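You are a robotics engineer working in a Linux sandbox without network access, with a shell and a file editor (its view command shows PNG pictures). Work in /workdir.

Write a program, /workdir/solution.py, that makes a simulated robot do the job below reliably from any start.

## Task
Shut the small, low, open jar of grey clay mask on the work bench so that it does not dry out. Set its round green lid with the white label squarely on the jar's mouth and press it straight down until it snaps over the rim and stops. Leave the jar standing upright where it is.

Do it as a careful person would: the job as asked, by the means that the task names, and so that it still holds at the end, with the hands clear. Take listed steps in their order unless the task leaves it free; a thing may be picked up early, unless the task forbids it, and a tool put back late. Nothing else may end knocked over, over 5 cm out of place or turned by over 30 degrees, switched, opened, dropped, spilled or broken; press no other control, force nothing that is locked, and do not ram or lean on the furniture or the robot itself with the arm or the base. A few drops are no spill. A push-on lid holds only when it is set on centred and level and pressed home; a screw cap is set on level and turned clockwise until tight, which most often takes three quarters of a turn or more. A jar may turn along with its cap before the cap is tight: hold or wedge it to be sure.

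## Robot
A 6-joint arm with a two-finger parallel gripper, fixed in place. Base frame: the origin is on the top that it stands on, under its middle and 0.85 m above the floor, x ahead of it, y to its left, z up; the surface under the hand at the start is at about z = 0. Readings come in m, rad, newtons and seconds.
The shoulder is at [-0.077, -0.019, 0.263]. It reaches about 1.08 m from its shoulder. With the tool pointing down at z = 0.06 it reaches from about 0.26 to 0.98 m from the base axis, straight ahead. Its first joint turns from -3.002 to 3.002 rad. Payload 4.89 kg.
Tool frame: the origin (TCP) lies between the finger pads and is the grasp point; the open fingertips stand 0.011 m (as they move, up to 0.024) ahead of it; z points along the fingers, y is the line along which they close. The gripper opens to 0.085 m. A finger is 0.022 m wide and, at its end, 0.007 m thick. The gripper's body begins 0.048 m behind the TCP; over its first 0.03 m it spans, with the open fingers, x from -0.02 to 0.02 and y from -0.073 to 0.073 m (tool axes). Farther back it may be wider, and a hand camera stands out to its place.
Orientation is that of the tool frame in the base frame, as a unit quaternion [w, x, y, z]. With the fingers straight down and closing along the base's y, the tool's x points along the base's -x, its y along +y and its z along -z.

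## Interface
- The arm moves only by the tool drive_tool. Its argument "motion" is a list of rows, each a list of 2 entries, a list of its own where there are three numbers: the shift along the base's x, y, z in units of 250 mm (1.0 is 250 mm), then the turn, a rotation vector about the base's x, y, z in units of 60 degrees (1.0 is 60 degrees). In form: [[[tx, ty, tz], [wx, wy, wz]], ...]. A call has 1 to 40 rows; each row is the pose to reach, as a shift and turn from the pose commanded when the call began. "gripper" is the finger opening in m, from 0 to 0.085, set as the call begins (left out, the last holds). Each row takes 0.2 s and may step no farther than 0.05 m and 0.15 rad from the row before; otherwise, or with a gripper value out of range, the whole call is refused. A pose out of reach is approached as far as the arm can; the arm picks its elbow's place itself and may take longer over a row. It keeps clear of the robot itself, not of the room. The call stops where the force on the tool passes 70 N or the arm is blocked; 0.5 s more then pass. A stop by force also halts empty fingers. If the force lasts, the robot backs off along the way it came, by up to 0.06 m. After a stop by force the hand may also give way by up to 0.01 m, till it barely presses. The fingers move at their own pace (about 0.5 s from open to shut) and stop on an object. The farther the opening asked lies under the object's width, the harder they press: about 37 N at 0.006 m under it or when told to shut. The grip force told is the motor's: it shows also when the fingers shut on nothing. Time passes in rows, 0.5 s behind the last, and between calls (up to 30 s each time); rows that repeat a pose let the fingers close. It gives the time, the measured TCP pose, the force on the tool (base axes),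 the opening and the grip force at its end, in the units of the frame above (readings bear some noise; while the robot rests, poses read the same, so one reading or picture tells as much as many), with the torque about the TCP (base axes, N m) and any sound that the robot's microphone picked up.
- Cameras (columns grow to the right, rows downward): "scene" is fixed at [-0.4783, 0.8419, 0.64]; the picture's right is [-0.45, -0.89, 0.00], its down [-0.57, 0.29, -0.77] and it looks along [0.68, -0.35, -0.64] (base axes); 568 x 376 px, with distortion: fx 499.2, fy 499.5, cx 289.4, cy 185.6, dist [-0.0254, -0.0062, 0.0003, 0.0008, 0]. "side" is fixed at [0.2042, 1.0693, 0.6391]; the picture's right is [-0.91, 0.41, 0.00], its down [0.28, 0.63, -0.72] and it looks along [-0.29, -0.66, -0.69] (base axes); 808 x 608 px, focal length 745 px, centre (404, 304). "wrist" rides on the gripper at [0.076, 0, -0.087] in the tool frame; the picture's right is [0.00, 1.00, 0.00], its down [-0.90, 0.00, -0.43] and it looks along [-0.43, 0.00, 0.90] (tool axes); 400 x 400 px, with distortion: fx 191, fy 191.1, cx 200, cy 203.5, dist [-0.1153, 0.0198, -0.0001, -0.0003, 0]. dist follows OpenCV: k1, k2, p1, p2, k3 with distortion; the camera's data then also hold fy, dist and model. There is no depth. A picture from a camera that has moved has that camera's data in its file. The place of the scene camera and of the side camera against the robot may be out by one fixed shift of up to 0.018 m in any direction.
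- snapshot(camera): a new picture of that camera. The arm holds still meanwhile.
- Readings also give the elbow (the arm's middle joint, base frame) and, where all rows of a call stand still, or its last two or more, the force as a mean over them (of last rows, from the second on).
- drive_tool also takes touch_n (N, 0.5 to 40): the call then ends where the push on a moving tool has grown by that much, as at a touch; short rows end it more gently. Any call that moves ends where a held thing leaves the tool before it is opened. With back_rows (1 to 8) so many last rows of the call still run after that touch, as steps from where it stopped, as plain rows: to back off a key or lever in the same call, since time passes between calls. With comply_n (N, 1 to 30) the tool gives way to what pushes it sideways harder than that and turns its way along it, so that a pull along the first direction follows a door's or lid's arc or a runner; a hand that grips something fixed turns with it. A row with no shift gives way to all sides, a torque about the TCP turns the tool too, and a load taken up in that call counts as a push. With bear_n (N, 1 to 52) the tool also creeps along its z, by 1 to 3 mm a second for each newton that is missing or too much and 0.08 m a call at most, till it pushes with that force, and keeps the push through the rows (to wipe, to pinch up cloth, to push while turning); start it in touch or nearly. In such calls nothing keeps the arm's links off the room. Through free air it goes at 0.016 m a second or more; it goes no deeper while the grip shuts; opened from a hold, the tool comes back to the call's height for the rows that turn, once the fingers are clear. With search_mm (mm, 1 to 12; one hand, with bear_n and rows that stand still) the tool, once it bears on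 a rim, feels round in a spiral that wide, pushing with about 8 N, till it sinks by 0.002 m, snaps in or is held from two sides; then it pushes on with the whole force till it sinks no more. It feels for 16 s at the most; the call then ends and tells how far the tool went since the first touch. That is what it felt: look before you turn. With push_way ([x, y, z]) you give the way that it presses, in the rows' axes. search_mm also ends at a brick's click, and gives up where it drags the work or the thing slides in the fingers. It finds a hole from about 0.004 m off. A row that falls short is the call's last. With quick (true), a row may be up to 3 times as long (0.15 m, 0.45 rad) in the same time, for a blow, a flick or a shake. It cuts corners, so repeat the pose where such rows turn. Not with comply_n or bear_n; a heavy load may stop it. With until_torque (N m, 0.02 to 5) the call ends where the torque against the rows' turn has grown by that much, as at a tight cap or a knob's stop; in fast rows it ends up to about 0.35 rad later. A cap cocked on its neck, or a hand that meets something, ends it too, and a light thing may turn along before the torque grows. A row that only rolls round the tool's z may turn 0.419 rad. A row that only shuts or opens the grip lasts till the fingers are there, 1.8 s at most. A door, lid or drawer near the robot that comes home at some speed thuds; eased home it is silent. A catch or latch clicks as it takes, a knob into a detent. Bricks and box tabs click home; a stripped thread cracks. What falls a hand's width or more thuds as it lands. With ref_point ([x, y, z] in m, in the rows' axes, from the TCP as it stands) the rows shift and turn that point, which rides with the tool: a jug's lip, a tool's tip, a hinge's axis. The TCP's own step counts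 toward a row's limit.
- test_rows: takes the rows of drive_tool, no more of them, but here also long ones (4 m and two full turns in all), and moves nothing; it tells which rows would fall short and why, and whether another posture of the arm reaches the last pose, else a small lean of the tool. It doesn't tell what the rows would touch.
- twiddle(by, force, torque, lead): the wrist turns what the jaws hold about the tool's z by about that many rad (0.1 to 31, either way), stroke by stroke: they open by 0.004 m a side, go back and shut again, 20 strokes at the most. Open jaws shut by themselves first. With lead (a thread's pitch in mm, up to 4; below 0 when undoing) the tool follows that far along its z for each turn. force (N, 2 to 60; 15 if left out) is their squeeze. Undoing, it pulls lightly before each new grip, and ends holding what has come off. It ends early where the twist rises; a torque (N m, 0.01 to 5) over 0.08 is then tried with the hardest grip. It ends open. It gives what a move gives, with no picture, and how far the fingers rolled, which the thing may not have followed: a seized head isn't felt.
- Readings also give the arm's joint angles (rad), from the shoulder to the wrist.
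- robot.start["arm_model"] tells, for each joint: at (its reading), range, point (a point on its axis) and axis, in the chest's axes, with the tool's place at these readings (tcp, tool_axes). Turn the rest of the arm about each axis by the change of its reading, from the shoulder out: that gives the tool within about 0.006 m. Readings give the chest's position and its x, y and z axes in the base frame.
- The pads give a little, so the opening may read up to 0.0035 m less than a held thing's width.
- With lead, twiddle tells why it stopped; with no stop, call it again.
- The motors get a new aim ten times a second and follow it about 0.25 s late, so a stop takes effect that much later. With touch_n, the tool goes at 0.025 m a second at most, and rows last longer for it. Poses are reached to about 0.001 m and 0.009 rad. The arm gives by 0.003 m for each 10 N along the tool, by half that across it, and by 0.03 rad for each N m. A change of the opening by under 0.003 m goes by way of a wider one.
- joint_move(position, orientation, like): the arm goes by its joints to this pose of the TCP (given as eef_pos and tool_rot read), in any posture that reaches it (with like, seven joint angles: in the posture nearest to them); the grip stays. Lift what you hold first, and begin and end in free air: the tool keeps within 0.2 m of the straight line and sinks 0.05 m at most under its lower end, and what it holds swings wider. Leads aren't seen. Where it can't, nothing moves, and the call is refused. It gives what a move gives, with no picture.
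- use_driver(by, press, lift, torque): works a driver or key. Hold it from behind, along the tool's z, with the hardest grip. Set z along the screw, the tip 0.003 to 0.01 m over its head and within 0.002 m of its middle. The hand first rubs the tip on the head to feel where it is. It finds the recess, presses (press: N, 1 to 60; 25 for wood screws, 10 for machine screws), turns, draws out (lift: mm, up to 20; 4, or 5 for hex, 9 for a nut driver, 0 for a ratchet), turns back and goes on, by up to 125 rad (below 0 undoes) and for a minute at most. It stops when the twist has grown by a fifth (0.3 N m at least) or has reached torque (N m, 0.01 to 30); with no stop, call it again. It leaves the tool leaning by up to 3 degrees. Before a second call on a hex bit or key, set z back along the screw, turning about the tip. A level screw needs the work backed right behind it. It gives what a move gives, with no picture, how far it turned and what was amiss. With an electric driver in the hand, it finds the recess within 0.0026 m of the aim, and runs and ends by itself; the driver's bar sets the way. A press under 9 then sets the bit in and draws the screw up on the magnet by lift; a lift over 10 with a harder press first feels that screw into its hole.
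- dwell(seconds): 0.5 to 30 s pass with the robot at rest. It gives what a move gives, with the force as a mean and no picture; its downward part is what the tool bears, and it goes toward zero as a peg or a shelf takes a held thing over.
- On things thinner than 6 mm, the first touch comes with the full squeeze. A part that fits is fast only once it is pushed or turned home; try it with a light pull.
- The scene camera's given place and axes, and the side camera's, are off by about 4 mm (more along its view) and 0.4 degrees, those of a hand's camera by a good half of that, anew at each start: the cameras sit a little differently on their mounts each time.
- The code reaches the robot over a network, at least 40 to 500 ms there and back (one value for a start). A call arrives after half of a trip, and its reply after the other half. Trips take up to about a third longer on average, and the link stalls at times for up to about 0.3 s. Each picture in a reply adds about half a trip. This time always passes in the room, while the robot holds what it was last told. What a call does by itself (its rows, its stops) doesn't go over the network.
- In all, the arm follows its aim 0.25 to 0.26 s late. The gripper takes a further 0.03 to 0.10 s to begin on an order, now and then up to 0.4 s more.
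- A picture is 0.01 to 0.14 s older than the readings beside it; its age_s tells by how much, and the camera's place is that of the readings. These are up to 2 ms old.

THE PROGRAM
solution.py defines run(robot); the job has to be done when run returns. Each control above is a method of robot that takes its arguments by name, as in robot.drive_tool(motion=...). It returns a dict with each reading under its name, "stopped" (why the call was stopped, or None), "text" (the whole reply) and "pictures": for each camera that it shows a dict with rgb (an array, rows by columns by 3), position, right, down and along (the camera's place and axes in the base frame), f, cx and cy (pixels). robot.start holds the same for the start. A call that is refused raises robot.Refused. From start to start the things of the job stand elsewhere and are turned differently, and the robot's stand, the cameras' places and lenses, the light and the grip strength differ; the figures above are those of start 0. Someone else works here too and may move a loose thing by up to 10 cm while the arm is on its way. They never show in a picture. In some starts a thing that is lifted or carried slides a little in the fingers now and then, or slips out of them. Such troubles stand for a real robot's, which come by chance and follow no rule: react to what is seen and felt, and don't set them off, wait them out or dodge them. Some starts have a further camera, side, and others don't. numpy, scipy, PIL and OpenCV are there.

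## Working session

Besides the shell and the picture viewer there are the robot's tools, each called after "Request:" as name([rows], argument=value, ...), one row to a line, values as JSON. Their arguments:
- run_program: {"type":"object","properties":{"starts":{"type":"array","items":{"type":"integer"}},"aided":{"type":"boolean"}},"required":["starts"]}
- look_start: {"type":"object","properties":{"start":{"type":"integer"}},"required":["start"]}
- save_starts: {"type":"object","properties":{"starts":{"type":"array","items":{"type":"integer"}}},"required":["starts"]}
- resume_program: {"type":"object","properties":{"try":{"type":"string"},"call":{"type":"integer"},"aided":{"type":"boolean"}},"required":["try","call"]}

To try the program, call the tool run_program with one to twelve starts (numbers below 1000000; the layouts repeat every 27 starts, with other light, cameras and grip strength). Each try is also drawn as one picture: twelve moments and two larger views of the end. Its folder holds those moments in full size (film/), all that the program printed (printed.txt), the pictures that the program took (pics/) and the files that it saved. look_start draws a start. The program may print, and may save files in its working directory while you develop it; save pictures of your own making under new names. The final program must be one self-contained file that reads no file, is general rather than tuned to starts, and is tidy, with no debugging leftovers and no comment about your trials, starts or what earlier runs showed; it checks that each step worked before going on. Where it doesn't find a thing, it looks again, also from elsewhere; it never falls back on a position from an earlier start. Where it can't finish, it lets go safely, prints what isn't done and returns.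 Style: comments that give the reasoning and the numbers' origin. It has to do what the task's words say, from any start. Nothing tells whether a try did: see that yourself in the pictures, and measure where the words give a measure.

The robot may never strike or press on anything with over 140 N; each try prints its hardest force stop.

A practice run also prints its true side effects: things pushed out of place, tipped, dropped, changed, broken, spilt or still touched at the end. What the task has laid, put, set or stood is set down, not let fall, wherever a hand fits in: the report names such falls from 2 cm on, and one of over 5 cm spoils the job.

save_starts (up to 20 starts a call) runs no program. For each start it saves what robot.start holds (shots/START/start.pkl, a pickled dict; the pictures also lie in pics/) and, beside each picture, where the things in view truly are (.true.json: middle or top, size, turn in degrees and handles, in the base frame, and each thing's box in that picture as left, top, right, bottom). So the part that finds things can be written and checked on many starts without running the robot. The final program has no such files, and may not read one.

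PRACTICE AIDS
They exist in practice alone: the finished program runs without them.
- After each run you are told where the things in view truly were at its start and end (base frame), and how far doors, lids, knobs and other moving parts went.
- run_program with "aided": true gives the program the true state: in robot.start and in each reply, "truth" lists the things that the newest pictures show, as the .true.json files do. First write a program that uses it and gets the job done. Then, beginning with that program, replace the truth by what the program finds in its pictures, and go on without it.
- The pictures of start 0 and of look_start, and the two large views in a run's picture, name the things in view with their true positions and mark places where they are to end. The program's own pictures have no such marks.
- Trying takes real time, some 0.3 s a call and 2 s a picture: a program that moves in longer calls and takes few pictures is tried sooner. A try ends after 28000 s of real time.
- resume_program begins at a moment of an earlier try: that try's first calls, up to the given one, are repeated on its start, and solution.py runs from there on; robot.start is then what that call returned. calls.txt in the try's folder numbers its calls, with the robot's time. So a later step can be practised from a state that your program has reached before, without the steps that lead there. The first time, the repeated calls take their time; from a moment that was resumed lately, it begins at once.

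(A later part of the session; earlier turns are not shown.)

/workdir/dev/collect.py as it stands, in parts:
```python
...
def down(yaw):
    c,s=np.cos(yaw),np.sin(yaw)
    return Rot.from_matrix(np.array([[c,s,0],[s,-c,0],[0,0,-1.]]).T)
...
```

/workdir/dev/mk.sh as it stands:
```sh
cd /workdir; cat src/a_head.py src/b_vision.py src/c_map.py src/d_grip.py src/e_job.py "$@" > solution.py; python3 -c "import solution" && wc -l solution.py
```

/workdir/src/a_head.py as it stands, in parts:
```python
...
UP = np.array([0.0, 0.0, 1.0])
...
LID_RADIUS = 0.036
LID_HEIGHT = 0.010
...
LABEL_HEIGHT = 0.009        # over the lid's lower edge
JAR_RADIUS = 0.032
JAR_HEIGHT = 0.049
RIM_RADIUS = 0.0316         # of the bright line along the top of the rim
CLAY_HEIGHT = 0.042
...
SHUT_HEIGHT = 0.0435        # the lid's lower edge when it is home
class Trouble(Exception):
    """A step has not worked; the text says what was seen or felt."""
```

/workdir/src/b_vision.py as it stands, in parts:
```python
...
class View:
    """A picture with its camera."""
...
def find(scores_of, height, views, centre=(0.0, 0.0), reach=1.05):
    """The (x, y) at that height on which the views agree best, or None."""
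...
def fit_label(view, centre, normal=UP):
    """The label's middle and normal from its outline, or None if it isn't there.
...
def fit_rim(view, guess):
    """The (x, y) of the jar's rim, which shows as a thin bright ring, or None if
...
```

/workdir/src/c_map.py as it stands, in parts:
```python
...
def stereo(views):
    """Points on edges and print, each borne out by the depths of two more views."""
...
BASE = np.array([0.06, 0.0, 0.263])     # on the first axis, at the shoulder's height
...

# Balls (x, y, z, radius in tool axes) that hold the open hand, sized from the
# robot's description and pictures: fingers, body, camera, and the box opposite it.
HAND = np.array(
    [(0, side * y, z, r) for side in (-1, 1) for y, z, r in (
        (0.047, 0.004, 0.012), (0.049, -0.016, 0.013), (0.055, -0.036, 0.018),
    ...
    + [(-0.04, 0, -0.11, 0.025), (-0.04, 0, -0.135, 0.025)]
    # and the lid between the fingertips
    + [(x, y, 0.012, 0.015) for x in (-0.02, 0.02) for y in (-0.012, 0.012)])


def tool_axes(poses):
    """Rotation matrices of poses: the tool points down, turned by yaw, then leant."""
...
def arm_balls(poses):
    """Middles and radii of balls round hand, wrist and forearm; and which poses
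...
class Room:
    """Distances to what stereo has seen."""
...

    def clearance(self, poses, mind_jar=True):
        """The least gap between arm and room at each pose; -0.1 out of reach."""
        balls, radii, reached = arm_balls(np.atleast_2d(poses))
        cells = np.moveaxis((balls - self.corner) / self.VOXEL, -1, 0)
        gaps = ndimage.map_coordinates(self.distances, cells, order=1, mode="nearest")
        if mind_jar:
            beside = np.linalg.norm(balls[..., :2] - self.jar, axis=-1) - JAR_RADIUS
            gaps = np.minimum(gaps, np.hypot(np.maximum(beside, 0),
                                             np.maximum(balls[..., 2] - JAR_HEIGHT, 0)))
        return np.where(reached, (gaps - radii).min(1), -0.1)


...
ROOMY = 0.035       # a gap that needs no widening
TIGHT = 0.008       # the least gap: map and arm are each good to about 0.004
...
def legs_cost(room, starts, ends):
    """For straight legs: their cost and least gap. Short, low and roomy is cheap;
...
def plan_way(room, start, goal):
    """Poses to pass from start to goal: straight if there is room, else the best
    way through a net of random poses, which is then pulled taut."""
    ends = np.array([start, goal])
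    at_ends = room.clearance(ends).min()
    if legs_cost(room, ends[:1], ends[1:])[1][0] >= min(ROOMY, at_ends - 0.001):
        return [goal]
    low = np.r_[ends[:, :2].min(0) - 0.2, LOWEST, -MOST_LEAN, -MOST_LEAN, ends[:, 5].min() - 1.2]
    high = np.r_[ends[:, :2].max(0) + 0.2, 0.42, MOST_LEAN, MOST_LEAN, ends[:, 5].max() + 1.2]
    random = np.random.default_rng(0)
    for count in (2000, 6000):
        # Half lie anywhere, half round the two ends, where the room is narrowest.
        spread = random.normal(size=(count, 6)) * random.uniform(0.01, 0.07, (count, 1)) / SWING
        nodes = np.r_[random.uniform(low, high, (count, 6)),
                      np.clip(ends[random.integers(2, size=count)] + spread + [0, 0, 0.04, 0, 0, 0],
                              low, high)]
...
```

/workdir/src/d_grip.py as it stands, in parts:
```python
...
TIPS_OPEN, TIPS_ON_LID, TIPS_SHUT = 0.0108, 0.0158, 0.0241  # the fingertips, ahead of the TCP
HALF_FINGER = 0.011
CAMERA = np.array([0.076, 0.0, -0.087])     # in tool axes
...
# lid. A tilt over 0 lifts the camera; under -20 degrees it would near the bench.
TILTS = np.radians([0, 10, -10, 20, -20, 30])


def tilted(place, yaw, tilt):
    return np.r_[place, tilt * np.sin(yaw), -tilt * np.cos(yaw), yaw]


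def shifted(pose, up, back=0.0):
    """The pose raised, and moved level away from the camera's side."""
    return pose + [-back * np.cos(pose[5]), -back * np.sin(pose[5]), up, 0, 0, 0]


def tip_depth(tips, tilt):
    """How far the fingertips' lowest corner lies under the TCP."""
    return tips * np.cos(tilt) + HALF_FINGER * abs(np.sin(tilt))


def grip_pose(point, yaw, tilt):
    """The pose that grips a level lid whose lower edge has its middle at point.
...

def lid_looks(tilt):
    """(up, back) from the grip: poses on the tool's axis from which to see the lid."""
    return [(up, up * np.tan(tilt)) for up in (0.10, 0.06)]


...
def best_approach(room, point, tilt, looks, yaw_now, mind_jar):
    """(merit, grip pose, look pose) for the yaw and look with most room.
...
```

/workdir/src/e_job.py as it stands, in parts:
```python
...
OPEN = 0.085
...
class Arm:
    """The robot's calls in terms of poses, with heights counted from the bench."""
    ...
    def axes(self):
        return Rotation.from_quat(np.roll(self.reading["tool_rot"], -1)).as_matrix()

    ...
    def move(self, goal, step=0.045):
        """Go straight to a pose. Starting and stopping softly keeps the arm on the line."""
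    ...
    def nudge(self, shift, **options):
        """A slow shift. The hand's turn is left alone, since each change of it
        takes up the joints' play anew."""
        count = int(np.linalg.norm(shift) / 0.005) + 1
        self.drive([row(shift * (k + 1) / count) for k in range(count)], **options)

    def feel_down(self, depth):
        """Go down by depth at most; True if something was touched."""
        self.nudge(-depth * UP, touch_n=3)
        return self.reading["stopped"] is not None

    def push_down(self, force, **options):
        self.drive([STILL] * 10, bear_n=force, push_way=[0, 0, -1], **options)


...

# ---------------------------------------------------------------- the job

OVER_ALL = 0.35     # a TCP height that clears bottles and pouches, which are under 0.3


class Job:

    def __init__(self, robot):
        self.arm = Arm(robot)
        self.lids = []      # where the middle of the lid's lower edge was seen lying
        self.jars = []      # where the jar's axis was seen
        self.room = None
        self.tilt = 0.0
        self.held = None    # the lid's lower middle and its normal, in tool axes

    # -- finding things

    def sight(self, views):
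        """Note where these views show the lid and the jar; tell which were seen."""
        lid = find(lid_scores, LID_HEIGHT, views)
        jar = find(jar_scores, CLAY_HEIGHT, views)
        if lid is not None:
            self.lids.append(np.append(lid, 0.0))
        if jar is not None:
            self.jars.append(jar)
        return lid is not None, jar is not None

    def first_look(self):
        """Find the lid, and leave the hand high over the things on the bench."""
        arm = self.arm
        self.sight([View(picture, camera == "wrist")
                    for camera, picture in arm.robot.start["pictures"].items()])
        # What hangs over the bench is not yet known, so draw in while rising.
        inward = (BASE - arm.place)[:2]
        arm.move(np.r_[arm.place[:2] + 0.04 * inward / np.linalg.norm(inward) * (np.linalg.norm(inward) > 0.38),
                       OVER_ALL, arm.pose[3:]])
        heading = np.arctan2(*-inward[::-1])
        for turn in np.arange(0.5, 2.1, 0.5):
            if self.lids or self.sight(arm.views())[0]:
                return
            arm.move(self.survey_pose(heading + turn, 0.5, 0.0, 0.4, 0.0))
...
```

```bash
cd /workdir; python3 - <<'E'
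p='src/a_head.py'; s=open(p).read()
import re
s=re.sub(r"RIM_RADIUS = .*\n","",s); open(p,'w').write(s)
p='src/b_vision.py'; s=open(p).read(); s=s.replace("RIM_RADIUS","JAR_RADIUS"); open(p,'w').write(s)

p='src/c_map.py'; s=open(p).read()
s=s.replace('''    def clearance(self, poses, mind_jar=True):
        """The least gap between arm and room at each pose; -0.1 out of reach."""
        balls, radii, reached = arm_balls(np.atleast_2d(poses))
''','''    def clearance(self, poses, mind_jar=True, laden=True):
        """The least gap between arm and room at each pose; -0.1 out of reach."""
        balls, radii, reached = arm_balls(np.atleast_2d(poses))
        if not laden:
            balls, radii = balls[:, len(HELD_LID):], radii[len(HELD_LID):]
''')
s=s.replace('''# Balls (x, y, z, radius in tool axes) that hold the open hand, sized from the
# robot's description and pictures: fingers, body, camera, and the box opposite it.
HAND = np.array(
    [(0, side''','''# Balls (x, y, z, radius in tool axes) that hold the lid and the open hand, sized from
# the robot's description and pictures: fingers, body, camera, and the box opposite it.
HELD_LID = [(x, y, 0.012, 0.015) for x in (-0.02, 0.02) for y in (-0.012, 0.012)]
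HAND = np.array(
    HELD_LID
    + [(0, side''')
s=s.replace('''0.025)]
    # and the lid between the fingertips
    + [(x, y, 0.012, 0.015) for x in (-0.02, 0.02) for y in (-0.012, 0.012)])''','''0.025)])''')
s=s.replace('''    at_ends = room.clearance(ends).min()
    if legs_cost(room, ends[:1], ends[1:])[1][0] >= min(ROOMY, at_ends - 0.001):
        return [goal]
''','''    at_ends = room.clearance(ends).min()
    if legs_cost(room, ends[:1], ends[1:])[1][0] >= ROOMY:
        return [goal]
''')
open(p,'w').write(s)

p='src/d_grip.py'; s=open(p).read()
a=s.index("def lid_looks")
s=s[:a]+'''def best_approach(room, point, tilt, yaw_now, rise, looks, **minding):
    """(merit, grip pose, look pose) for the yaw and look with most room.

    The hand goes from one of the looks, given as (up, back), to rise over the
    grip and then straight down. The merit is the least gap on that way, less a
    few mm for turning far or for a look later in the list.
    """
    choices = []
    for yaw in bearing(point) + np.pi + np.arange(-3.0, 2.7, 0.15):
        low = grip_pose(point, yaw, tilt)
        for rank, (up, back) in enumerate(looks):
            above, look = shifted(low, rise), shifted(low, up, back)
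            way = np.r_[np.linspace(low, above, 5), np.linspace(above, look, 8)]
            gap = room.clearance(way, **minding).min()
            if gap > TIGHT:
                merit = min(gap, ROOMY) + 0.05 * min(gap, 0.1)
                choices.append((merit - 0.002 * rank - 0.0015 * abs(yaw - yaw_now), low, look))
    return max(choices, key=lambda choice: choice[0], default=(-np.inf, None, None))


def lid_approach(room, lid, tilt, yaw_now):
    """The lid is looked at from along the tool's axis."""
    looks = [(up, up * np.tan(tilt)) for up in (0.10, 0.06)]
    return best_approach(room, lid, tilt, yaw_now, LIFT, looks, mind_jar=lid[2] == 0, laden=False)


def jar_approach(room, jar, tilt, yaw_now):
    """The jar is looked at from where the whole rim shows past the held lid; the
    lower, the larger it shows."""
    beside, _, over = tool_axes(tilted(np.zeros(3), 0.0, tilt)) @ (CAMERA - TIPS_ON_LID * UP)
    slope = (beside - LID_RADIUS) / over    # of the sight line past the lid's edge
    looks = [(up, max(0.0, LID_RADIUS + JAR_RADIUS + 0.006 - slope * up))
             for up in (HOVER, 0.07, 0.11, 0.15)]
    return best_approach(room, np.append(jar, SHUT_HEIGHT), tilt, yaw_now, HOVER, looks,
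                         mind_jar=False)


def best_tilt(room, lid, jar, yaw_now):
    """The tilt with most room at both places; 10 degrees must gain 0.004 of it."""
    merits = [min(lid_approach(room, lid, tilt, yaw_now)[0], jar_approach(room, jar, tilt, yaw_now)[0])
              - 0.023 * abs(tilt) for tilt in TILTS]
    if max(merits) == -np.inf:
        raise Trouble("the map shows no room for the hand at the lid or at the jar")
    return TILTS[np.argmax(merits)]


'''
s=s.replace('''TILTS = np.radians([0, 10, -10, 20, -20, 30])
''','''TILTS = np.radians([0, 10, -10, 20, -20, 30])
LIFT = 0.06     # takes the lid from the bench to over the jar's height
HOVER = 0.035   # over the seat; even the shut fingertips clear the seated lid there


def bearing(place):
    return np.arctan2(place[1] - BASE[1], place[0] - BASE[0])
''')
open(p,'w').write(s)

p='src/e_job.py'; s=open(p).read()
a=s.index("# ---------------------------------------------------------------- the job")
s=s[:a]+'''# ---------------------------------------------------------------- the job

OVER_ALL = 0.35     # a TCP height that clears bottles and pouches, which are under 0.3


def survey_pose(heading, out, left, height, tilt):
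    """A pose by a line from the arm's axis, with the camera on the arm's left."""
    way = np.array([np.cos(heading), np.sin(heading)])
    place = BASE[:2] + out * way + left * np.array([-way[1], way[0]])
    return tilted([*place, height], heading + np.pi / 2, tilt)


def slant(normal):
    return np.degrees(np.arccos(min(normal[2], 1.0)))


class Job:

    def __init__(self, robot):
        self.arm = Arm(robot)
        self.lids = []      # where the middle of the lid's lower edge was seen lying
        self.jars = []      # where the jar's axis was seen
        self.points = self.eye = self.room = None
        self.tilt = 0.0
        self.held = None    # the lid's lower middle and its normal, in tool axes

    # -- finding things

    def sight(self, views):
        """Note where these views show the lid and the jar; tell which were seen."""
        lid = find(lid_scores, LID_HEIGHT, views)
        jar = find(jar_scores, CLAY_HEIGHT, views)
        if lid is not None:
            self.lids.append(np.append(lid, 0.0))
        if jar is not None:
            self.jars.append(jar)
        return lid is not None, jar is not None

    def first_look(self):
        """Find the lid, and leave the hand high over the things on the bench."""
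        arm = self.arm
        self.sight([View(picture, camera == "wrist")
                    for camera, picture in arm.robot.start["pictures"].items()])
        # What hangs over the bench is not known yet, so draw in a little while rising.
        heading, out = bearing(arm.place), np.linalg.norm((arm.place - BASE)[:2])
        high = survey_pose(heading, out - 0.04 * (out > 0.38), 0.0, OVER_ALL, 0.0)
        arm.move(np.r_[high[:3], arm.pose[3:]])
        for turn in (0.5, 1.0, 1.5, None):
            if self.lids or self.sight(arm.views())[0]:
                return
            if turn:
                arm.move(survey_pose(heading + turn, 0.55, 0.0, OVER_ALL, 0.0))
        raise Trouble("the lid is nowhere to be seen")

    def survey(self):
        """Map the bench from two rows of pictures along the left edge of the work: one
        looking down, one looking right, where the arm's wrist hangs. The rows zigzag,
        since stereo is blind to edges that run along the camera's way."""
        arm = self.arm
        heading = max(bearing(place) for place in self.lids[-1:] + self.jars[-1:])
        outs = np.linspace(0.44, 0.75, 7)
        tracks = ([survey_pose(heading, out, 0.04 * (-1) ** (k // 2), 0.38 + 0.06 * (k % 2), -0.2)
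                   for k, out in enumerate(outs[::-1])],
                  [survey_pose(heading, out, -0.08, 0.52 + 0.07 * (k % 2), -0.95)
                   for k, out in enumerate(outs)])
        if self.room is not None:
            self.fly(tracks[0][0])
        rows = [], []
        for track, views in zip(tracks, rows):
            for pose in track:
                arm.move(pose)
                views.append(arm.view())
        arm.move(survey_pose(heading, 0.65, 0.0, OVER_ALL, 0.0))
        self.points = np.concatenate([stereo(views) for views in rows])
        self.eye = np.mean([view.position for view in rows[1]], 0)
        lid_seen, _ = self.sight(rows[0] + rows[1] + arm.views())
        if not self.jars:
            raise Trouble("the jar is nowhere to be seen")
        self.redraw_map()
        return lid_seen

    def redraw_map(self):
        self.room = Room(self.points, self.eye, self.lids, self.jars)

    def fly(self, goal):
        """Go to a pose round all that the map shows; slowly where it is narrow."""
        for corner in plan_way(self.room, self.arm.pose, goal):
            gap = legs_cost(self.room, self.arm.pose[None], corner[None])[1][0]
            print("  leg", corner.round(2), gap.round(3))
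            self.arm.move(corner, np.clip(gap, 0.015, 0.045))

    def see_lid(self, view):
        """The lid's lower middle and normal, where it lies on the bench or on the jar."""
        for height in (0.0, JAR_HEIGHT):
            place = find(lid_scores, height + LID_HEIGHT, [view], view.position[:2], 0.35)
            label = place is not None and fit_label(view, np.append(place, height + LABEL_HEIGHT))
            if label:
                return label[0] - LABEL_HEIGHT * label[1], label[1]
        raise Trouble("the lid is not where it was last seen")

    def note_lid(self, middle):
        self.lids.append(middle * [1, 1, middle[2] > 0.02])

    def look_again(self):
        """After a mishap: find lid and jar afresh, if need be in a new survey."""
        views = self.arm.views()
        lid_seen, _ = self.sight(views)
        try:
            self.note_lid(self.see_lid(next(view for view in views if view.on_hand))[0])
        except Trouble:
            if not lid_seen and not self.survey():
                raise Trouble("the lid is nowhere to be seen") from None
        self.redraw_map()

    def see_held_lid(self, view):
        """Measure anew how the lid sits in the fingers, as it may slide."""
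        middle, normal = self.lid_in_hand, self.arm.axes @ self.held[1]
        label = fit_label(view, middle + LABEL_HEIGHT * normal, normal)
        if label is None:
            raise Trouble("the lid's label is not to be seen between the fingers")
        self.keep_hold(label[0] - LABEL_HEIGHT * label[1], label[1])

    def keep_hold(self, middle, normal):
        self.held = self.arm.axes.T @ (middle - self.arm.place), self.arm.axes.T @ normal
        print("  held", (self.held[0] * 1000).round(1), np.degrees(normal[:2]).round(1))

    @property
    def lid_in_hand(self):
        return self.arm.place + self.arm.axes @ self.held[0]

    # -- the steps

    def approach_jar(self):
        _, low, look = jar_approach(self.room, self.jars[-1], self.tilt, self.arm.pose[5])
        if low is None:
            raise Trouble("the map shows no room for this grip at the jar")
        return low, look

    def go_to_lid(self):
        """Bring the open hand just over the lid, following it if it is moved."""
        arm = self.arm
        for _ in range(5):
            lid = self.lids[-1]
            self.tilt = best_tilt(self.room, lid, self.jars[-1], arm.pose[5])
            _, low, look = lid_approach(self.room, lid, self.tilt, self.approach_jar()[0][5])
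            print("  tilt", np.degrees(self.tilt).round(), low.round(3))
            self.fly(look)
            for up in (LIFT, 0.02, None):
                middle, normal = self.see_lid(arm.view())
                self.note_lid(middle)
                if np.linalg.norm(self.lids[-1] - lid) > 0.015:
                    break
                if up is None:
                    return middle, normal
                arm.move(shifted(grip_pose(self.lids[-1], low[5], self.tilt), up), 0.03)
            print("The lid lies elsewhere now.", self.lids[-1])
            if up != LIFT:
                arm.move(shifted(arm.pose, LIFT - 0.02), 0.03)
        raise Trouble("the lid does not stay put")

    def pick_up(self):
        arm = self.arm
        on_bench = self.lids[-1][2] == 0
        grip = grip_pose(self.lids[-1], arm.pose[5], self.tilt)
        arm.nudge((grip[:3] - arm.place) * [1, 1, 0])
        if on_bench:
            # Feel for the bench, then leave room for the tips' advance as they close.
            depth = tip_depth(TIPS_OPEN, self.tilt)
            touched = arm.feel_down(arm.place[2] - depth + 0.006)
            if not touched or abs(arm.place[2] - depth) > 0.005:
                raise Trouble("the fingertips did not meet the bench beside the lid")
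            arm.bench += arm.place[2] - depth
        arm.nudge((grip[2] - arm.place[2]) * UP)
        arm.grip(0.0)
        # The pads give by up to 0.0035.
        if not -0.005 < arm.reading["opening"] - 2 * LID_RADIUS < 0.002:
            raise Trouble("the fingers did not close on the lid's edge")
        middle, normal = self.see_lid(arm.view())
        if on_bench:
            # Here the lid's height is known, which shows the camera's error in height.
            arm.eye_error -= middle[2]
            middle[2] = 0.0
        print("  bench %.4f eye %.4f" % (arm.bench, arm.eye_error), arm.reading["opening"])
        self.keep_hold(middle, normal)
        arm.holding = True
        arm.move(shifted(arm.pose, LIFT if on_bench else HOVER), 0.02)

    def go_to_jar(self):
        """Carry the lid to where the rim can be measured, following the jar if it is moved."""
        arm = self.arm
        for _ in range(5):
            self.fly(self.approach_jar()[1])
            view = arm.view()
            self.see_held_lid(view)
            rim = fit_rim(view, self.jars[-1])
            if rim is not None:
                self.jars.append(rim)
                return
            jar = find(jar_scores, CLAY_HEIGHT, arm.views(), self.jars[-1], 0.2)
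            if jar is None:
                break
            print("The jar stands elsewhere now.", jar)
            self.jars.append(jar)
            self.redraw_map()
        raise Trouble("the jar is not where it was last seen")

    def centre_lid(self, height):
        """Bring the lid's lower middle on to the jar's axis, to within 0.0004."""
        for _ in range(4):
            shift = np.append(self.jars[-1], height) - self.lid_in_hand
            if np.linalg.norm(shift * [1, 1, 0.3]) < 0.0004:
                break
            self.arm.nudge(shift)

    def set_on(self):
        """Lower the lid on to the rim and push it over, then let go."""
        arm = self.arm
        for _ in range(3):
            self.go_to_jar()
            hover = np.append(self.jars[-1], SHUT_HEIGHT + HOVER)
            arm.move(arm.pose + [*(hover - self.lid_in_hand), 0, 0, 0], 0.02)
            self.centre_lid(JAR_HEIGHT + 0.010)
            self.see_held_lid(arm.view())
            self.centre_lid(JAR_HEIGHT + 0.003)
            touched = arm.feel_down(self.lid_in_hand[2] - SHUT_HEIGHT + 0.004)
            print("  touch", touched, ((self.lid_in_hand - [*self.jars[-1], 0]) * 1000).round(1), arm.reading["wrist_torque"][:2])
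            if touched:
                arm.push_down(18)
                print("  push", ((self.lid_in_hand - [*self.jars[-1], 0]) * 1000).round(1), arm.reading["contact_force"], arm.snapped)
            if touched and (arm.snapped or self.lid_in_hand[2] < SHUT_HEIGHT + 0.0025):
                arm.grip(OPEN)
                arm.move(shifted(arm.pose, HOVER), 0.02)
                return
            arm.move(shifted(arm.pose, HOVER), 0.02)
        raise Trouble("the lid does not go over the rim")

    def seated(self, middle, normal):
        return abs(middle[2] - SHUT_HEIGHT) < 0.003 and slant(normal) < 3

    def press_home(self):
        arm = self.arm
        middle, normal = self.see_lid(arm.view())
        print("  lid", ((middle - [*self.jars[-1], 0]) * 1000).round(1), np.degrees(normal[:2]).round(1))
        if not self.seated(middle, normal):
            raise Trouble("the lid does not lie level in its seat")
        arm.grip(0.0)
        depth = tip_depth(TIPS_SHUT, self.tilt)
        corner = arm.axes @ [-HALF_FINGER * np.sign(self.tilt), 0, TIPS_SHUT]
        arm.nudge((middle - arm.place - corner) * [1, 1, 0])
        arm.feel_down(arm.place[2] - depth - SHUT_HEIGHT - 0.004)
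        top = arm.place[2] - depth
        arm.push_down(28)
        print("  top", top.round(4), (arm.place[2] - depth).round(4), arm.reading["contact_force"], arm.snapped)
        arm.move(shifted(arm.pose, 0.02), 0.02)
        arm.grip(OPEN)
        middle, normal = self.see_lid(arm.view())
        print("  lid", ((middle - [*self.jars[-1], 0]) * 1000).round(1), np.degrees(normal[:2]).round(1))
        if not self.seated(middle, normal):
            raise Trouble("the lid does not lie level in its seat")

    def draw_back(self):
        """Take the hand up along its own axis, as far as there is room."""
        pose = self.arm.pose
        way = [shifted(pose, up, up * np.tan(self.tilt)) for up in np.arange(0.0, 0.15, 0.01)]
        gaps = self.room.clearance(way, mind_jar=False)
        self.arm.move(way[np.cumprod(gaps >= min(gaps[0], 0.025)).sum() - 1], 0.02)

    def let_go(self):
        """Lay a held lid down where it was taken, and lift the open hand off."""
        arm = self.arm
        if arm.holding:
            spot = next(lid for lid in self.lids[::-1] if lid[2] == 0)
            _, low, _ = lid_approach(self.room, spot, self.tilt, arm.pose[5])
            self.fly(shifted(low, LIFT))
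            arm.feel_down(self.lid_in_hand[2] + 0.005)
        arm.grip(OPEN)
        arm.move(shifted(arm.pose, max(0.0, 0.095 - arm.place[2])), 0.02)

    def attempt(self):
        if not self.seated(*self.go_to_lid()):
            self.pick_up()
            self.set_on()
        self.press_home()
        self.draw_back()


def run(robot):
    job = Job(robot)
    job.first_look()
    job.survey()
    for attempt in range(6):
        try:
            if attempt:
                job.look_again()
            job.attempt()
            print("The jar is shut.")
            return
        except Trouble as trouble:
            print(f"Trouble: {trouble}.")
            job.let_go()
'''
open(p,'w').write(s)
E
sh dev/mk.sh dev/footer.py
```

```text
1000 solution.py
```

Request:
run_program(starts=[1,9,10,17,12,15], aided=true)

```text
start 1: the program ran to its end; ended at 241 s after 130 calls; force stops 0; side effects: none; picture: runs/009_start1/film.png
truly, at the start (base frame, m): clay mask jar middle [0.339, 0.807, 0.025], turned -21.0 degrees; measuring jug middle [0.29, 0.43, 0.073], turned -120.0 degrees; open refill pouch middle [0.25, 0.62, 0.126], turned 82.0 degrees; spray nozzle middle [0.24, 0.802, 0.27], turned to 90.0 degrees (shut 0.0, open 90.0); trigger middle [0.24, 0.817, 0.238], turned to -0.0 degrees (shut 0.0, open 19.0); plastic tumbler middle [0.47, 0.57, 0.046], turned -90.0 degrees; spray head middle [0.24, 0.85, 0.149], turned -90.0 degrees; bottle brush middle [0.175, 0.1, 0.032], turned -88.0 degrees; spray bottle middle [0.24, 0.85, 0.119], turned -90.0 degrees
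truly, at the end (base frame, m): clay mask jar middle [0.341, 0.81, 0.025], turned -21.0 degrees; lid middle [0.341, 0.81, 0.048], turned -68.0 degrees; spray bottle middle [0.24, 0.85, 0.119], turned -90.0 degrees; trigger middle [0.24, 0.817, 0.238], turned to -0.0 degrees (shut 0.0, open 19.0); spray head middle [0.24, 0.85, 0.149], turned -90.0 degrees; spray nozzle middle [0.24, 0.802, 0.27], turned to 90.0 degrees (shut 0.0, open 90.0); vial cap middle [0.519, 0.75, 0.054], turned -90.0 degrees; funnel middle [0.4, 0.97, 0.063], turned -90.0 degrees; oil vial middle [0.519, 0.75, 0.029], turned -90.0 degrees; open refill pouch middle [0.25, 0.62, 0.126], turned 82.0 degrees; plastic tumbler middle [0.47, 0.57, 0.046], turned -90.0 degrees; scouring sponge middle [0.21, 1.05, 0.015]; soap dish middle [0.53, 1.07, 0.012], turned -90.0 degrees; measuring jug middle [0.29, 0.43, 0.073], turned -120.0 degrees; bar of soap middle [0.36, 1.21, 0.015], turned -75.0 degrees
truly, parts that move: spray nozzle turns from 0 (shut) to 90 (open) degrees: 90 at the start, 90 to 90 on the way, 90 at the end; trigger turns from 0 (shut) to 19 (open) degrees: -0 at the start, -0 to -0 on the way, -0 at the end; shower gel bottle flip lid turns from 0 (shut) to 150 (open) degrees: -0 at the start, -0 to -0 on the way, -0 at the end; left bench drawer slides from 0 (shut) to 340 (open) mm: 0 at the start, 0 to 0 on the way, 0 at the end
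  tilt 10.0 [0.017 0.872 0.018 0.165 0.058 1.911]
  leg [0.02 0.86 0.12 0.16 0.06 1.91] 0.08
  bench 0.0002 eye -0.0011 0.0715
  held [-3.6 -0.5 18.2] [-0.1  0. ]
  leg [ 0.11  0.81  0.27  0.22 -0.22  2.06] 0.054
  leg [ 0.18  0.8   0.34  0.25 -0.31  2.09] 0.033
  leg [ 0.28  0.77  0.35  0.32 -0.39  2.04] 0.033
  leg [ 0.34  0.76  0.25  0.29 -0.42  1.79] 0.032
  leg [ 0.37  0.76  0.15  0.22 -0.18  1.88] 0.034
  leg [0.38 0.76 0.1  0.13 0.11 2.28] 0.03
  held [-3.3 -0.1 18. ] [-0.1 -0.2]
  rim r 31.9 n 119
  held [-3.3 -0.2 18.3] [-0.1 -0.4]
  touch True [-0.3 -0.6 44.6] [-0.01, -0.02]
   # 64 snap None
  push [ 0.4 -0.2 43.5] [-3.4, -2.4, 18.5] True
  lid [ 0.3 -0.1 43.7] [ 0.1 -0.4]
  top 0.0526 0.0518 [-4.2, -4.6, 29.1] True
Trouble: the arm fell short of a pose (None).
  tilt 0.0 [0.339 0.808 0.061 0.    0.    5.429]
  leg [0.35 0.81 0.12 0.14 0.12 2.34] 0.02
  leg [0.37 0.81 0.11 0.13 0.1  2.9 ] 0.033
  leg [0.38 0.81 0.11 0.11 0.06 3.69] 0.033
  leg [0.37 0.8  0.11 0.06 0.03 4.71] 0.034
  leg [0.34 0.81 0.12 0.   0.   5.43] 0.034
  lid [ 1.   1.5 43.9] [0.2 0.1]
  top 0.0526 0.0518 [-2.3, -6.1, 28.8] True
Trouble: the arm fell short of a pose (None).
  tilt -20.0 [ 0.342  0.809  0.064 -0.016  0.349  6.329]
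  leg [ 0.36  0.81  0.12 -0.02  0.35  6.33] 0.02
  lid [ 1.8  2.1 44.1] [0.  0.3]
  top 0.0524 0.0519 [-4.1, -5.5, 29.0] True
Trouble: the arm fell short of a pose (None).
  tilt -20.0 [ 0.343  0.81   0.063 -0.016  0.349  6.328]
  leg [ 0.36  0.81  0.12 -0.02  0.35  6.33] 0.016
  lid [ 2.8  2.7 43.9] [-0.1  0.3]
  top 0.0527 0.0519 [-4.2, -3.7, 28.5] True
  lid [ 3.1  2.9 43.8] [-0.2  0.2]
The jar is shut.

start 9: the program ran to its end; ended at 126 s after 75 calls; force stops 0; side effects: none; picture: runs/009_start9/film.png
truly, at the start (base frame, m): clay mask jar middle [0.371, 0.641, 0.025], turned -134.0 degrees; spray nozzle middle [0.24, 0.702, 0.27], turned to 90.0 degrees (shut 0.0, open 90.0); trigger middle [0.24, 0.716, 0.238], turned to -0.0 degrees (shut 0.0, open 19.0); spray head middle [0.24, 0.749, 0.149], turned -90.0 degrees; lid middle [0.02, 0.77, 0.005], turned -90.0 degrees; spray bottle middle [0.24, 0.75, 0.119], turned -90.0 degrees; open refill pouch middle [0.25, 0.52, 0.126], turned 82.0 degrees
truly, at the end (base frame, m): clay mask jar middle [0.372, 0.643, 0.025], turned -134.0 degrees; lid middle [0.372, 0.643, 0.048], turned -129.0 degrees; spray bottle middle [0.24, 0.75, 0.119], turned -90.0 degrees; open refill pouch middle [0.25, 0.52, 0.126], turned 82.0 degrees; vial cap middle [0.555, 0.65, 0.054], turned -90.0 degrees; spray nozzle middle [0.24, 0.702, 0.27], turned to 90.0 degrees (shut 0.0, open 90.0); oil vial middle [0.555, 0.65, 0.029], turned -90.0 degrees; spray head middle [0.24, 0.749, 0.149], turned -90.0 degrees; plastic tumbler middle [0.47, 0.47, 0.046], turned -90.0 degrees; funnel middle [0.4, 0.87, 0.063], turned -90.0 degrees; measuring jug middle [0.29, 0.33, 0.073], turned -120.0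 degrees; scouring sponge middle [0.21, 0.95, 0.015]; soap dish middle [0.53, 0.97, 0.012], turned -90.0 degrees
truly, parts that move: spray nozzle turns from 0 (shut) to 90 (open) degrees: 90 at the start, 90 to 90 on the way, 90 at the end; trigger turns from 0 (shut) to 19 (open) degrees: -0 at the start, -0 to -0 on the way, -0 at the end; shower gel bottle flip lid turns from 0 (shut) to 150 (open) degrees: -0 at the start, -0 to -0 on the way, -0 at the end; junior shampoo bottle flip lid turns from 0 (shut) to 150 (open) degrees: -0 at the start, -0 to -0 on the way, -0 at the end
  tilt -10.0 [ 0.018  0.77   0.018 -0.102 -0.142  2.516]
  leg [ 0.    0.78  0.12 -0.1  -0.14  2.52] 0.096
  bench 0.0002 eye 0.0040 0.0714
  held [ 2.3  0.7 17.6] [-0.2 -0. ]
  leg [ 0.15  0.63  0.22  0.01 -0.26  2.02] 0.039
  leg [ 0.23  0.62  0.3   0.02 -0.28  1.83] 0.032
  leg [ 0.3   0.63  0.29  0.   -0.31  1.72] 0.032
  leg [ 0.34  0.64  0.22  0.01 -0.35  1.57] 0.033
  leg [ 0.36  0.63  0.18 -0.05 -0.3   1.56] 0.03
  leg [ 0.38  0.61  0.14 -0.12 -0.17  1.7 ] 0.033
  leg [ 0.38  0.59  0.1  -0.17 -0.05  1.86] 0.021
  held [ 2.3  0.8 17.9] [-0.9  1.8]
  rim r 31.9 n 105
  held [ 3.3  1.  19. ] [-1.9  5.3]
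  touch True [ 0.1  0.4 47.1] [0.01, 0.02]
   # 64 snap None
  push [ 0.6  0.6 43.3] [-0.1, -3.4, 17.7] True
  lid [-0.1  1.6 43.8] [ 0.1 -0.4]
  top 0.0526 0.0519 [-3.5, -5.2, 28.5] True
  lid [ 0.5  2.6 43.4] [ 0.  -0.2]
The jar is shut.

start 10: the program crashed; ended at 6 s after 2 calls; force stops 0; side effects: none; picture: runs/009_start10/film.png
truly, at the start (base frame, m): clay mask jar middle [0.379, 0.522, 0.025], turned 78.0 degrees; measuring jug middle [0.29, 0.33, 0.073], turned -120.0 degrees; washing up bowl middle [0.4, 0.0, 0.075], turned -90.0 degrees; bottle brush middle [0.175, 0.0, 0.032], turned -88.0 degrees; open refill pouch middle [0.25, 0.52, 0.126], turned 82.0 degrees; plastic tumbler middle [0.47, 0.47, 0.046], turned -90.0 degrees
truly, at the end (base frame, m): clay mask jar middle [0.379, 0.522, 0.025], turned 78.0 degrees; measuring jug middle [0.29, 0.33, 0.073], turned -120.0 degrees; open refill pouch middle [0.25, 0.52, 0.126], turned 82.0 degrees; spray nozzle middle [0.24, 0.702, 0.27], turned to 90.0 degrees (shut 0.0, open 90.0); mouthwash bottle middle [0.52, 0.54, 0.599], turned -89.0 degrees; plastic tumbler middle [0.47, 0.47, 0.046], turned -90.0 degrees; trigger middle [0.24, 0.716, 0.238], turned to -0.0 degrees (shut 0.0, open 19.0); washing up bowl middle [0.4, 0.0, 0.075], turned -90.0 degrees; bottle brush middle [0.175, 0.0, 0.032], turned -88.0 degrees
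truly, parts that move: spray nozzle turns from 0 (shut) to 90 (open) degrees: 90 at the start, 90 to 90 on the way, 90 at the end; trigger turns from 0 (shut) to 19 (open) degrees: -0 at the start, -0 to -0 on the way, -0 at the end
Traceback (most recent call last):
  File "solution.py", line 995, in run
    _run(r)
    ~~~~^^^
  File "solution.py", line 957, in run
    job.survey()
    ~~~~~~~~~~^^
  File "solution.py", line 738, in survey
    arm.move(pose)
    ~~~~~~~~^^^^^^
  File "solution.py", line 642, in move
    raise Trouble(f"the arm fell short of a pose ({self.reading['stopped']})")
<run_path>.Trouble: the arm fell short of a pose (None)

Traceback (most recent call last):
  File "solution.py", line 1000, in run
    if hasattr(_JOB[0], 'points'): pickle.dump((_JOB[0].points.astype('f4'), _JOB[0].eye, _JOB[0].lids, _JOB[0].jars), open('cloud.pkl', 'wb'))
                                                ^^^^^^^^^^^^^^^^^^^^^
AttributeError: 'NoneType' object has no attribute 'astype'

start 17: the program ran to its end; ended at 195 s after 133 calls; force stops 0; side effects: cream jar was pushed out of place; cream jar/cap is still touched; picture: runs/009_start17/film.png
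truly, at the start (base frame, m): clay mask jar middle [0.148, 0.836, 0.025], turned 170.0 degrees; spray nozzle middle [0.24, 0.702, 0.27], turned to 90.0 degrees (shut 0.0, open 90.0); trigger middle [0.24, 0.716, 0.238], turned to -0.0 degrees (shut 0.0, open 19.0); lid middle [0.02, 0.77, 0.005], turned -90.0 degrees; spray head middle [0.24, 0.749, 0.149], turned -90.0 degrees; open refill pouch middle [0.25, 0.52, 0.126], turned 82.0 degrees; spray bottle middle [0.24, 0.75, 0.119], turned -90.0 degrees; middle bench drawer middle [0.072, 0.58, -0.138], slid to 0.0 (shut 0.0, open 0.34)
truly, at the end (base frame, m): clay mask jar middle [0.089, 0.783, 0.059], turned 168.0 degrees; lid middle [0.089, 0.783, 0.083], turned -92.0 degrees; spray bottle middle [0.24, 0.75, 0.119], turned -90.0 degrees; trigger middle [0.24, 0.716, 0.238], turned to -0.0 degrees (shut 0.0, open 19.0); spray head middle [0.24, 0.749, 0.149], turned -90.0 degrees; scouring sponge middle [0.21, 0.95, 0.015]; spray nozzle middle [0.24, 0.702, 0.27], turned to 90.0 degrees (shut 0.0, open 90.0); open refill pouch middle [0.25, 0.52, 0.126], turned 82.0 degrees; middle bench drawer middle [0.072, 0.58, -0.138], slid to 0.0 (shut 0.0, open 0.34); funnel middle [0.4, 0.87, 0.063], turned -90.0 degrees; vial cap middle [0.42, 0.722, 0.054], turned -90.0 degrees; oil vial middle [0.42, 0.722, 0.029], turned -90.0 degrees
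truly, parts that move: spray nozzle turns from 0 (shut) to 90 (open) degrees: 90 at the start, 90 to 90 on the way, 90 at the end; trigger turns from 0 (shut) to 19 (open) degrees: -0 at the start, -0 to -0 on the way, -0 at the end; middle bench drawer slides from 0 (shut) to 340 (open) mm: 0 at the start, 0 to 0 on the way, 0 at the end; shower gel bottle flip lid turns from 0 (shut) to 150 (open) degrees: -0 at the start, -0 to -0 on the way, -0 at the end; junior shampoo bottle flip lid turns from 0 (shut) to 150 (open) degrees: -0 at the start, -0 to -0 on the way, -0 at the end
  tilt 30.0 [ 0.016  0.765  0.02   0.351 -0.389  7.018]
  leg [-0.03  0.73  0.12  0.35 -0.39  7.02] 0.115
  bench 0.0000 eye 0.0001 0.0721
  held [-7.  -0.  19.1] [0.8 0.8]
  leg [ 0.08  0.78  0.1   0.35 -0.39  7.01] 0.043
  held [-7.1 -0.2 19.3] [1.3 0.5]
  rim r 31.8 n 108
  held [-7.   0.1 19.4] [1.4 0.8]
  touch True [ 0.1  0.1 48.4] [0.0, -0.02]
   # 57 snap None
  push [ 0.5  0.5 43.2] [-1.0, -0.9, 13.4] True
  lid [-0.6 -0.1 43.5] [7.8 5.8]
Trouble: the lid does not lie level in its seat.
  tilt 30.0 [ 0.147  0.836  0.064  0.347 -0.392  7.007]
  leg [ 0.1   0.8   0.16  0.35 -0.39  7.01] 0.014
  lid [ 0.1  0.4 43.4] [1.4 1.6]
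  top 0.0528 0.0519 [-0.9, -5.2, 29.5] True
Trouble: the arm fell short of a pose (None).
  tilt 30.0 [ 0.148  0.837  0.064  0.346 -0.393  7.005]
  leg [ 0.1   0.8   0.16  0.35 -0.39  7.01] 0.015
  lid [ 0.8  0.9 43.6] [0.9 1.6]
  top 0.0529 0.052 [-0.4, -4.3, 27.9] True
Trouble: the arm fell short of a pose (None).
  tilt 30.0 [ 0.148  0.837  0.064  0.346 -0.393  7.006]
  leg [ 0.1   0.8   0.16  0.35 -0.39  7.01] 0.014
  lid [ 0.6  1.2 43.5] [2.  1.7]
  top 0.0527 0.052 [-0.9, -5.1, 28.7] True
Trouble: the arm fell short of a pose (None).
  tilt 30.0 [ 0.148  0.837  0.064  0.346 -0.393  7.006]
  leg [ 0.1   0.8   0.16  0.35 -0.39  7.01] 0.014
  bench 0.0000 eye 0.0001 0.0721
  held [-8.4  0.  19.1] [1.3 0.7]
  leg [ 0.14  0.83  0.12  0.36 -0.38  6.99] 0.018
  leg [ 0.09  0.78  0.1   0.35 -0.39  7.01] 0.034
  held [-8.6 -0.1 19.4] [2.  1.2]
Trouble: the jar is not where it was last seen.
ed:

Traceback (most recent call last):
  File "solution.py", line 995, in run
    _run(r)
    ~~~~^^^
  File "solution.py", line 967, in run
    job.let_go()
    ~~~~~~~~~~^^
  File "solution.py", line 941, in let_go
    self.fly(shifted(low, LIFT))
             ~~~~~~~^^^^^^^^^^^
  File "solution.py", line 512, in shifted
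    return pose + [-back * np.cos(pose[5]), -back * np.sin(pose[5]), up, 0, 0, 0]
                                  ~~~~^^^
TypeError: 'NoneType' object is not subscriptable

start 12: the program ran to its end; ended at 107 s after 66 calls; force stops 0; side effects: none; picture: runs/009_start12/film.png
truly, at the start (base frame, m): clay mask jar middle [0.159, 0.637, 0.025], turned -111.0 degrees; measuring jug middle [0.29, 0.43, 0.073], turned -120.0 degrees; open refill pouch middle [0.25, 0.62, 0.126], turned 82.0 degrees; washing up bowl middle [0.4, 0.1, 0.075], turned -90.0 degrees; plastic tumbler middle [0.47, 0.57, 0.046], turned -90.0 degrees; bottle brush middle [0.175, 0.1, 0.032], turned -88.0 degrees; vial cap middle [0.42, 0.689, 0.054], turned -90.0 degrees; mouthwash bottle middle [0.52, 0.64, 0.599], turned -89.0 degrees; oil vial middle [0.42, 0.689, 0.029], turned -90.0 degrees
truly, at the end (base frame, m): clay mask jar middle [0.159, 0.639, 0.025], turned -111.0 degrees; open refill pouch middle [0.25, 0.62, 0.126], turned 82.0 degrees; lid middle [0.159, 0.639, 0.048], turned -94.0 degrees; spray nozzle middle [0.24, 0.802, 0.27], turned to 90.0 degrees (shut 0.0, open 90.0); trigger middle [0.24, 0.816, 0.238], turned to -0.0 degrees (shut 0.0, open 19.0); spray head middle [0.24, 0.849, 0.149], turned -90.0 degrees; spray bottle middle [0.24, 0.85, 0.119], turned -90.0 degrees; measuring jug middle [0.29, 0.43, 0.073], turned -120.0 degrees; vial cap middle [0.42, 0.689, 0.054], turned -90.0 degrees; oil vial middle [0.42, 0.689, 0.029], turned -90.0 degrees; plastic tumbler middle [0.47, 0.57, 0.046], turned -90.0 degrees
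truly, parts that move: spray nozzle turns from 0 (shut) to 90 (open) degrees: 90 at the start, 90 to 90 on the way, 90 at the end; trigger turns from 0 (shut) to 19 (open) degrees: -0 at the start, -0 to -0 on the way, -0 at the end; shower gel bottle flip lid turns from 0 (shut) to 150 (open) degrees: -0 at the start, -0 to -0 on the way, -0 at the end
  tilt -10.0 [ 0.016  0.862  0.018 -0.056 -0.165  2.812]
  leg [-0.    0.87  0.12 -0.06 -0.17  2.81] 0.095
  bench 0.0002 eye 0.0022 0.072
  held [ 1.2 -5.  18.2] [0.  0.2]
  leg [ 0.16  0.63  0.17 -0.06 -0.16  2.76] 0.032
  held [ 1.5 -5.1 18.1] [0.1 0.1]
  rim r 31.7 n 111
  held [ 1.1 -5.1 18.1] [0.2 0.1]
  touch True [ 0.7  0.1 48.2] [-0.02, -0.01]
   # 55 snap None
  push [ 1.   1.3 43.3] [1.6, -3.8, 18.1] True
  lid [ 0.6  1.8 43.5] [0.1 0.1]
  top 0.0527 0.052 [-1.0, -7.6, 30.5] True
  lid [ 0.4  2.6 43.5] [0.3 0.1]
The jar is shut.

start 15: the program ran to its end; ended at 113 s after 71 calls; force stops 0; side effects: none; picture: runs/009_start15/film.png
truly, at the start (base frame, m): clay mask jar middle [-0.013, 0.726, 0.025], turned 71.0 degrees; open refill pouch middle [0.25, 0.57, 0.126], turned 82.0 degrees; measuring jug middle [0.29, 0.38, 0.073], turned -120.0 degrees; plastic tumbler middle [0.47, 0.52, 0.046], turned -90.0 degrees; spray nozzle middle [0.24, 0.752, 0.27], turned to 90.0 degrees (shut 0.0, open 90.0); trigger middle [0.24, 0.766, 0.238], turned to -0.0 degrees (shut 0.0, open 19.0); spray head middle [0.24, 0.799, 0.149], turned -90.0 degrees; vial cap middle [0.42, 0.751, 0.054], turned -90.0 degrees; spray bottle middle [0.24, 0.8, 0.119], turned -90.0 degrees; oil vial middle [0.42, 0.751, 0.029], turned -90.0 degrees
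truly, at the end (base frame, m): clay mask jar middle [-0.013, 0.727, 0.025], turned 71.0 degrees; lid middle [-0.013, 0.727, 0.048], turned -87.0 degrees; trigger middle [0.24, 0.766, 0.238], turned to -0.0 degrees (shut 0.0, open 19.0); spray nozzle middle [0.24, 0.752, 0.27], turned to 90.0 degrees (shut 0.0, open 90.0); spray head middle [0.24, 0.799, 0.149], turned -90.0 degrees; spray bottle middle [0.24, 0.8, 0.119], turned -90.0 degrees; open refill pouch middle [0.25, 0.57, 0.126], turned 82.0 degrees; middle bench drawer middle [0.072, 0.63, -0.138], slid to 0.0 (shut 0.0, open 0.34); scouring sponge middle [0.21, 1.0, 0.015]
truly, parts that move: spray nozzle turns from 0 (shut) to 90 (open) degrees: 90 at the start, 90 to 90 on the way, 90 at the end; trigger turns from 0 (shut) to 19 (open) degrees: -0 at the start, -0 to -0 on the way, -0 at the end; shower gel bottle flip lid turns from 0 (shut) to 150 (open) degrees: -0 at the start, -0 to -0 on the way, -0 at the end; middle bench drawer slides from 0 (shut) to 340 (open) mm: 0 at the start, 0 to 0 on the way, 0 at the end; left bench drawer slides from 0 (shut) to 340 (open) mm: 0 at the start, 0 to 0 on the way, 0 at the end
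  tilt 0.0 [0.02  0.816 0.017 0.    0.    4.011]
  leg [0.02 0.82 0.12 0.   0.   4.01] 0.057
  bench 0.0002 eye 0.0074 0.0718
  held [-0.9  0.7 16.4] [-0.4 -0.4]
  leg [ 0.03  0.79  0.11 -0.   -0.    4.08] 0.033
  leg [0.02 0.77 0.1  0.   0.   4.06] 0.024
  held [-1.   0.7 16.2] [-0.8 -0.3]
  rim r 31.8 n 117
  held [-0.8  0.8 16.2] [-0.8 -0.4]
  touch True [-0.2  0.4 44.8] [0.02, 0.07]
   # 60 snap None
  push [-0.2  1.3 43.6] [-1.0, -3.2, 19.2] True
  lid [-0.3  0.8 43.6] [-0.3 -0. ]
  top 0.0526 0.0519 [1.6, -6.5, 27.9] True
  lid [-0.1  1.4 44. ] [-0.3 -0.2]
The jar is shut.
```

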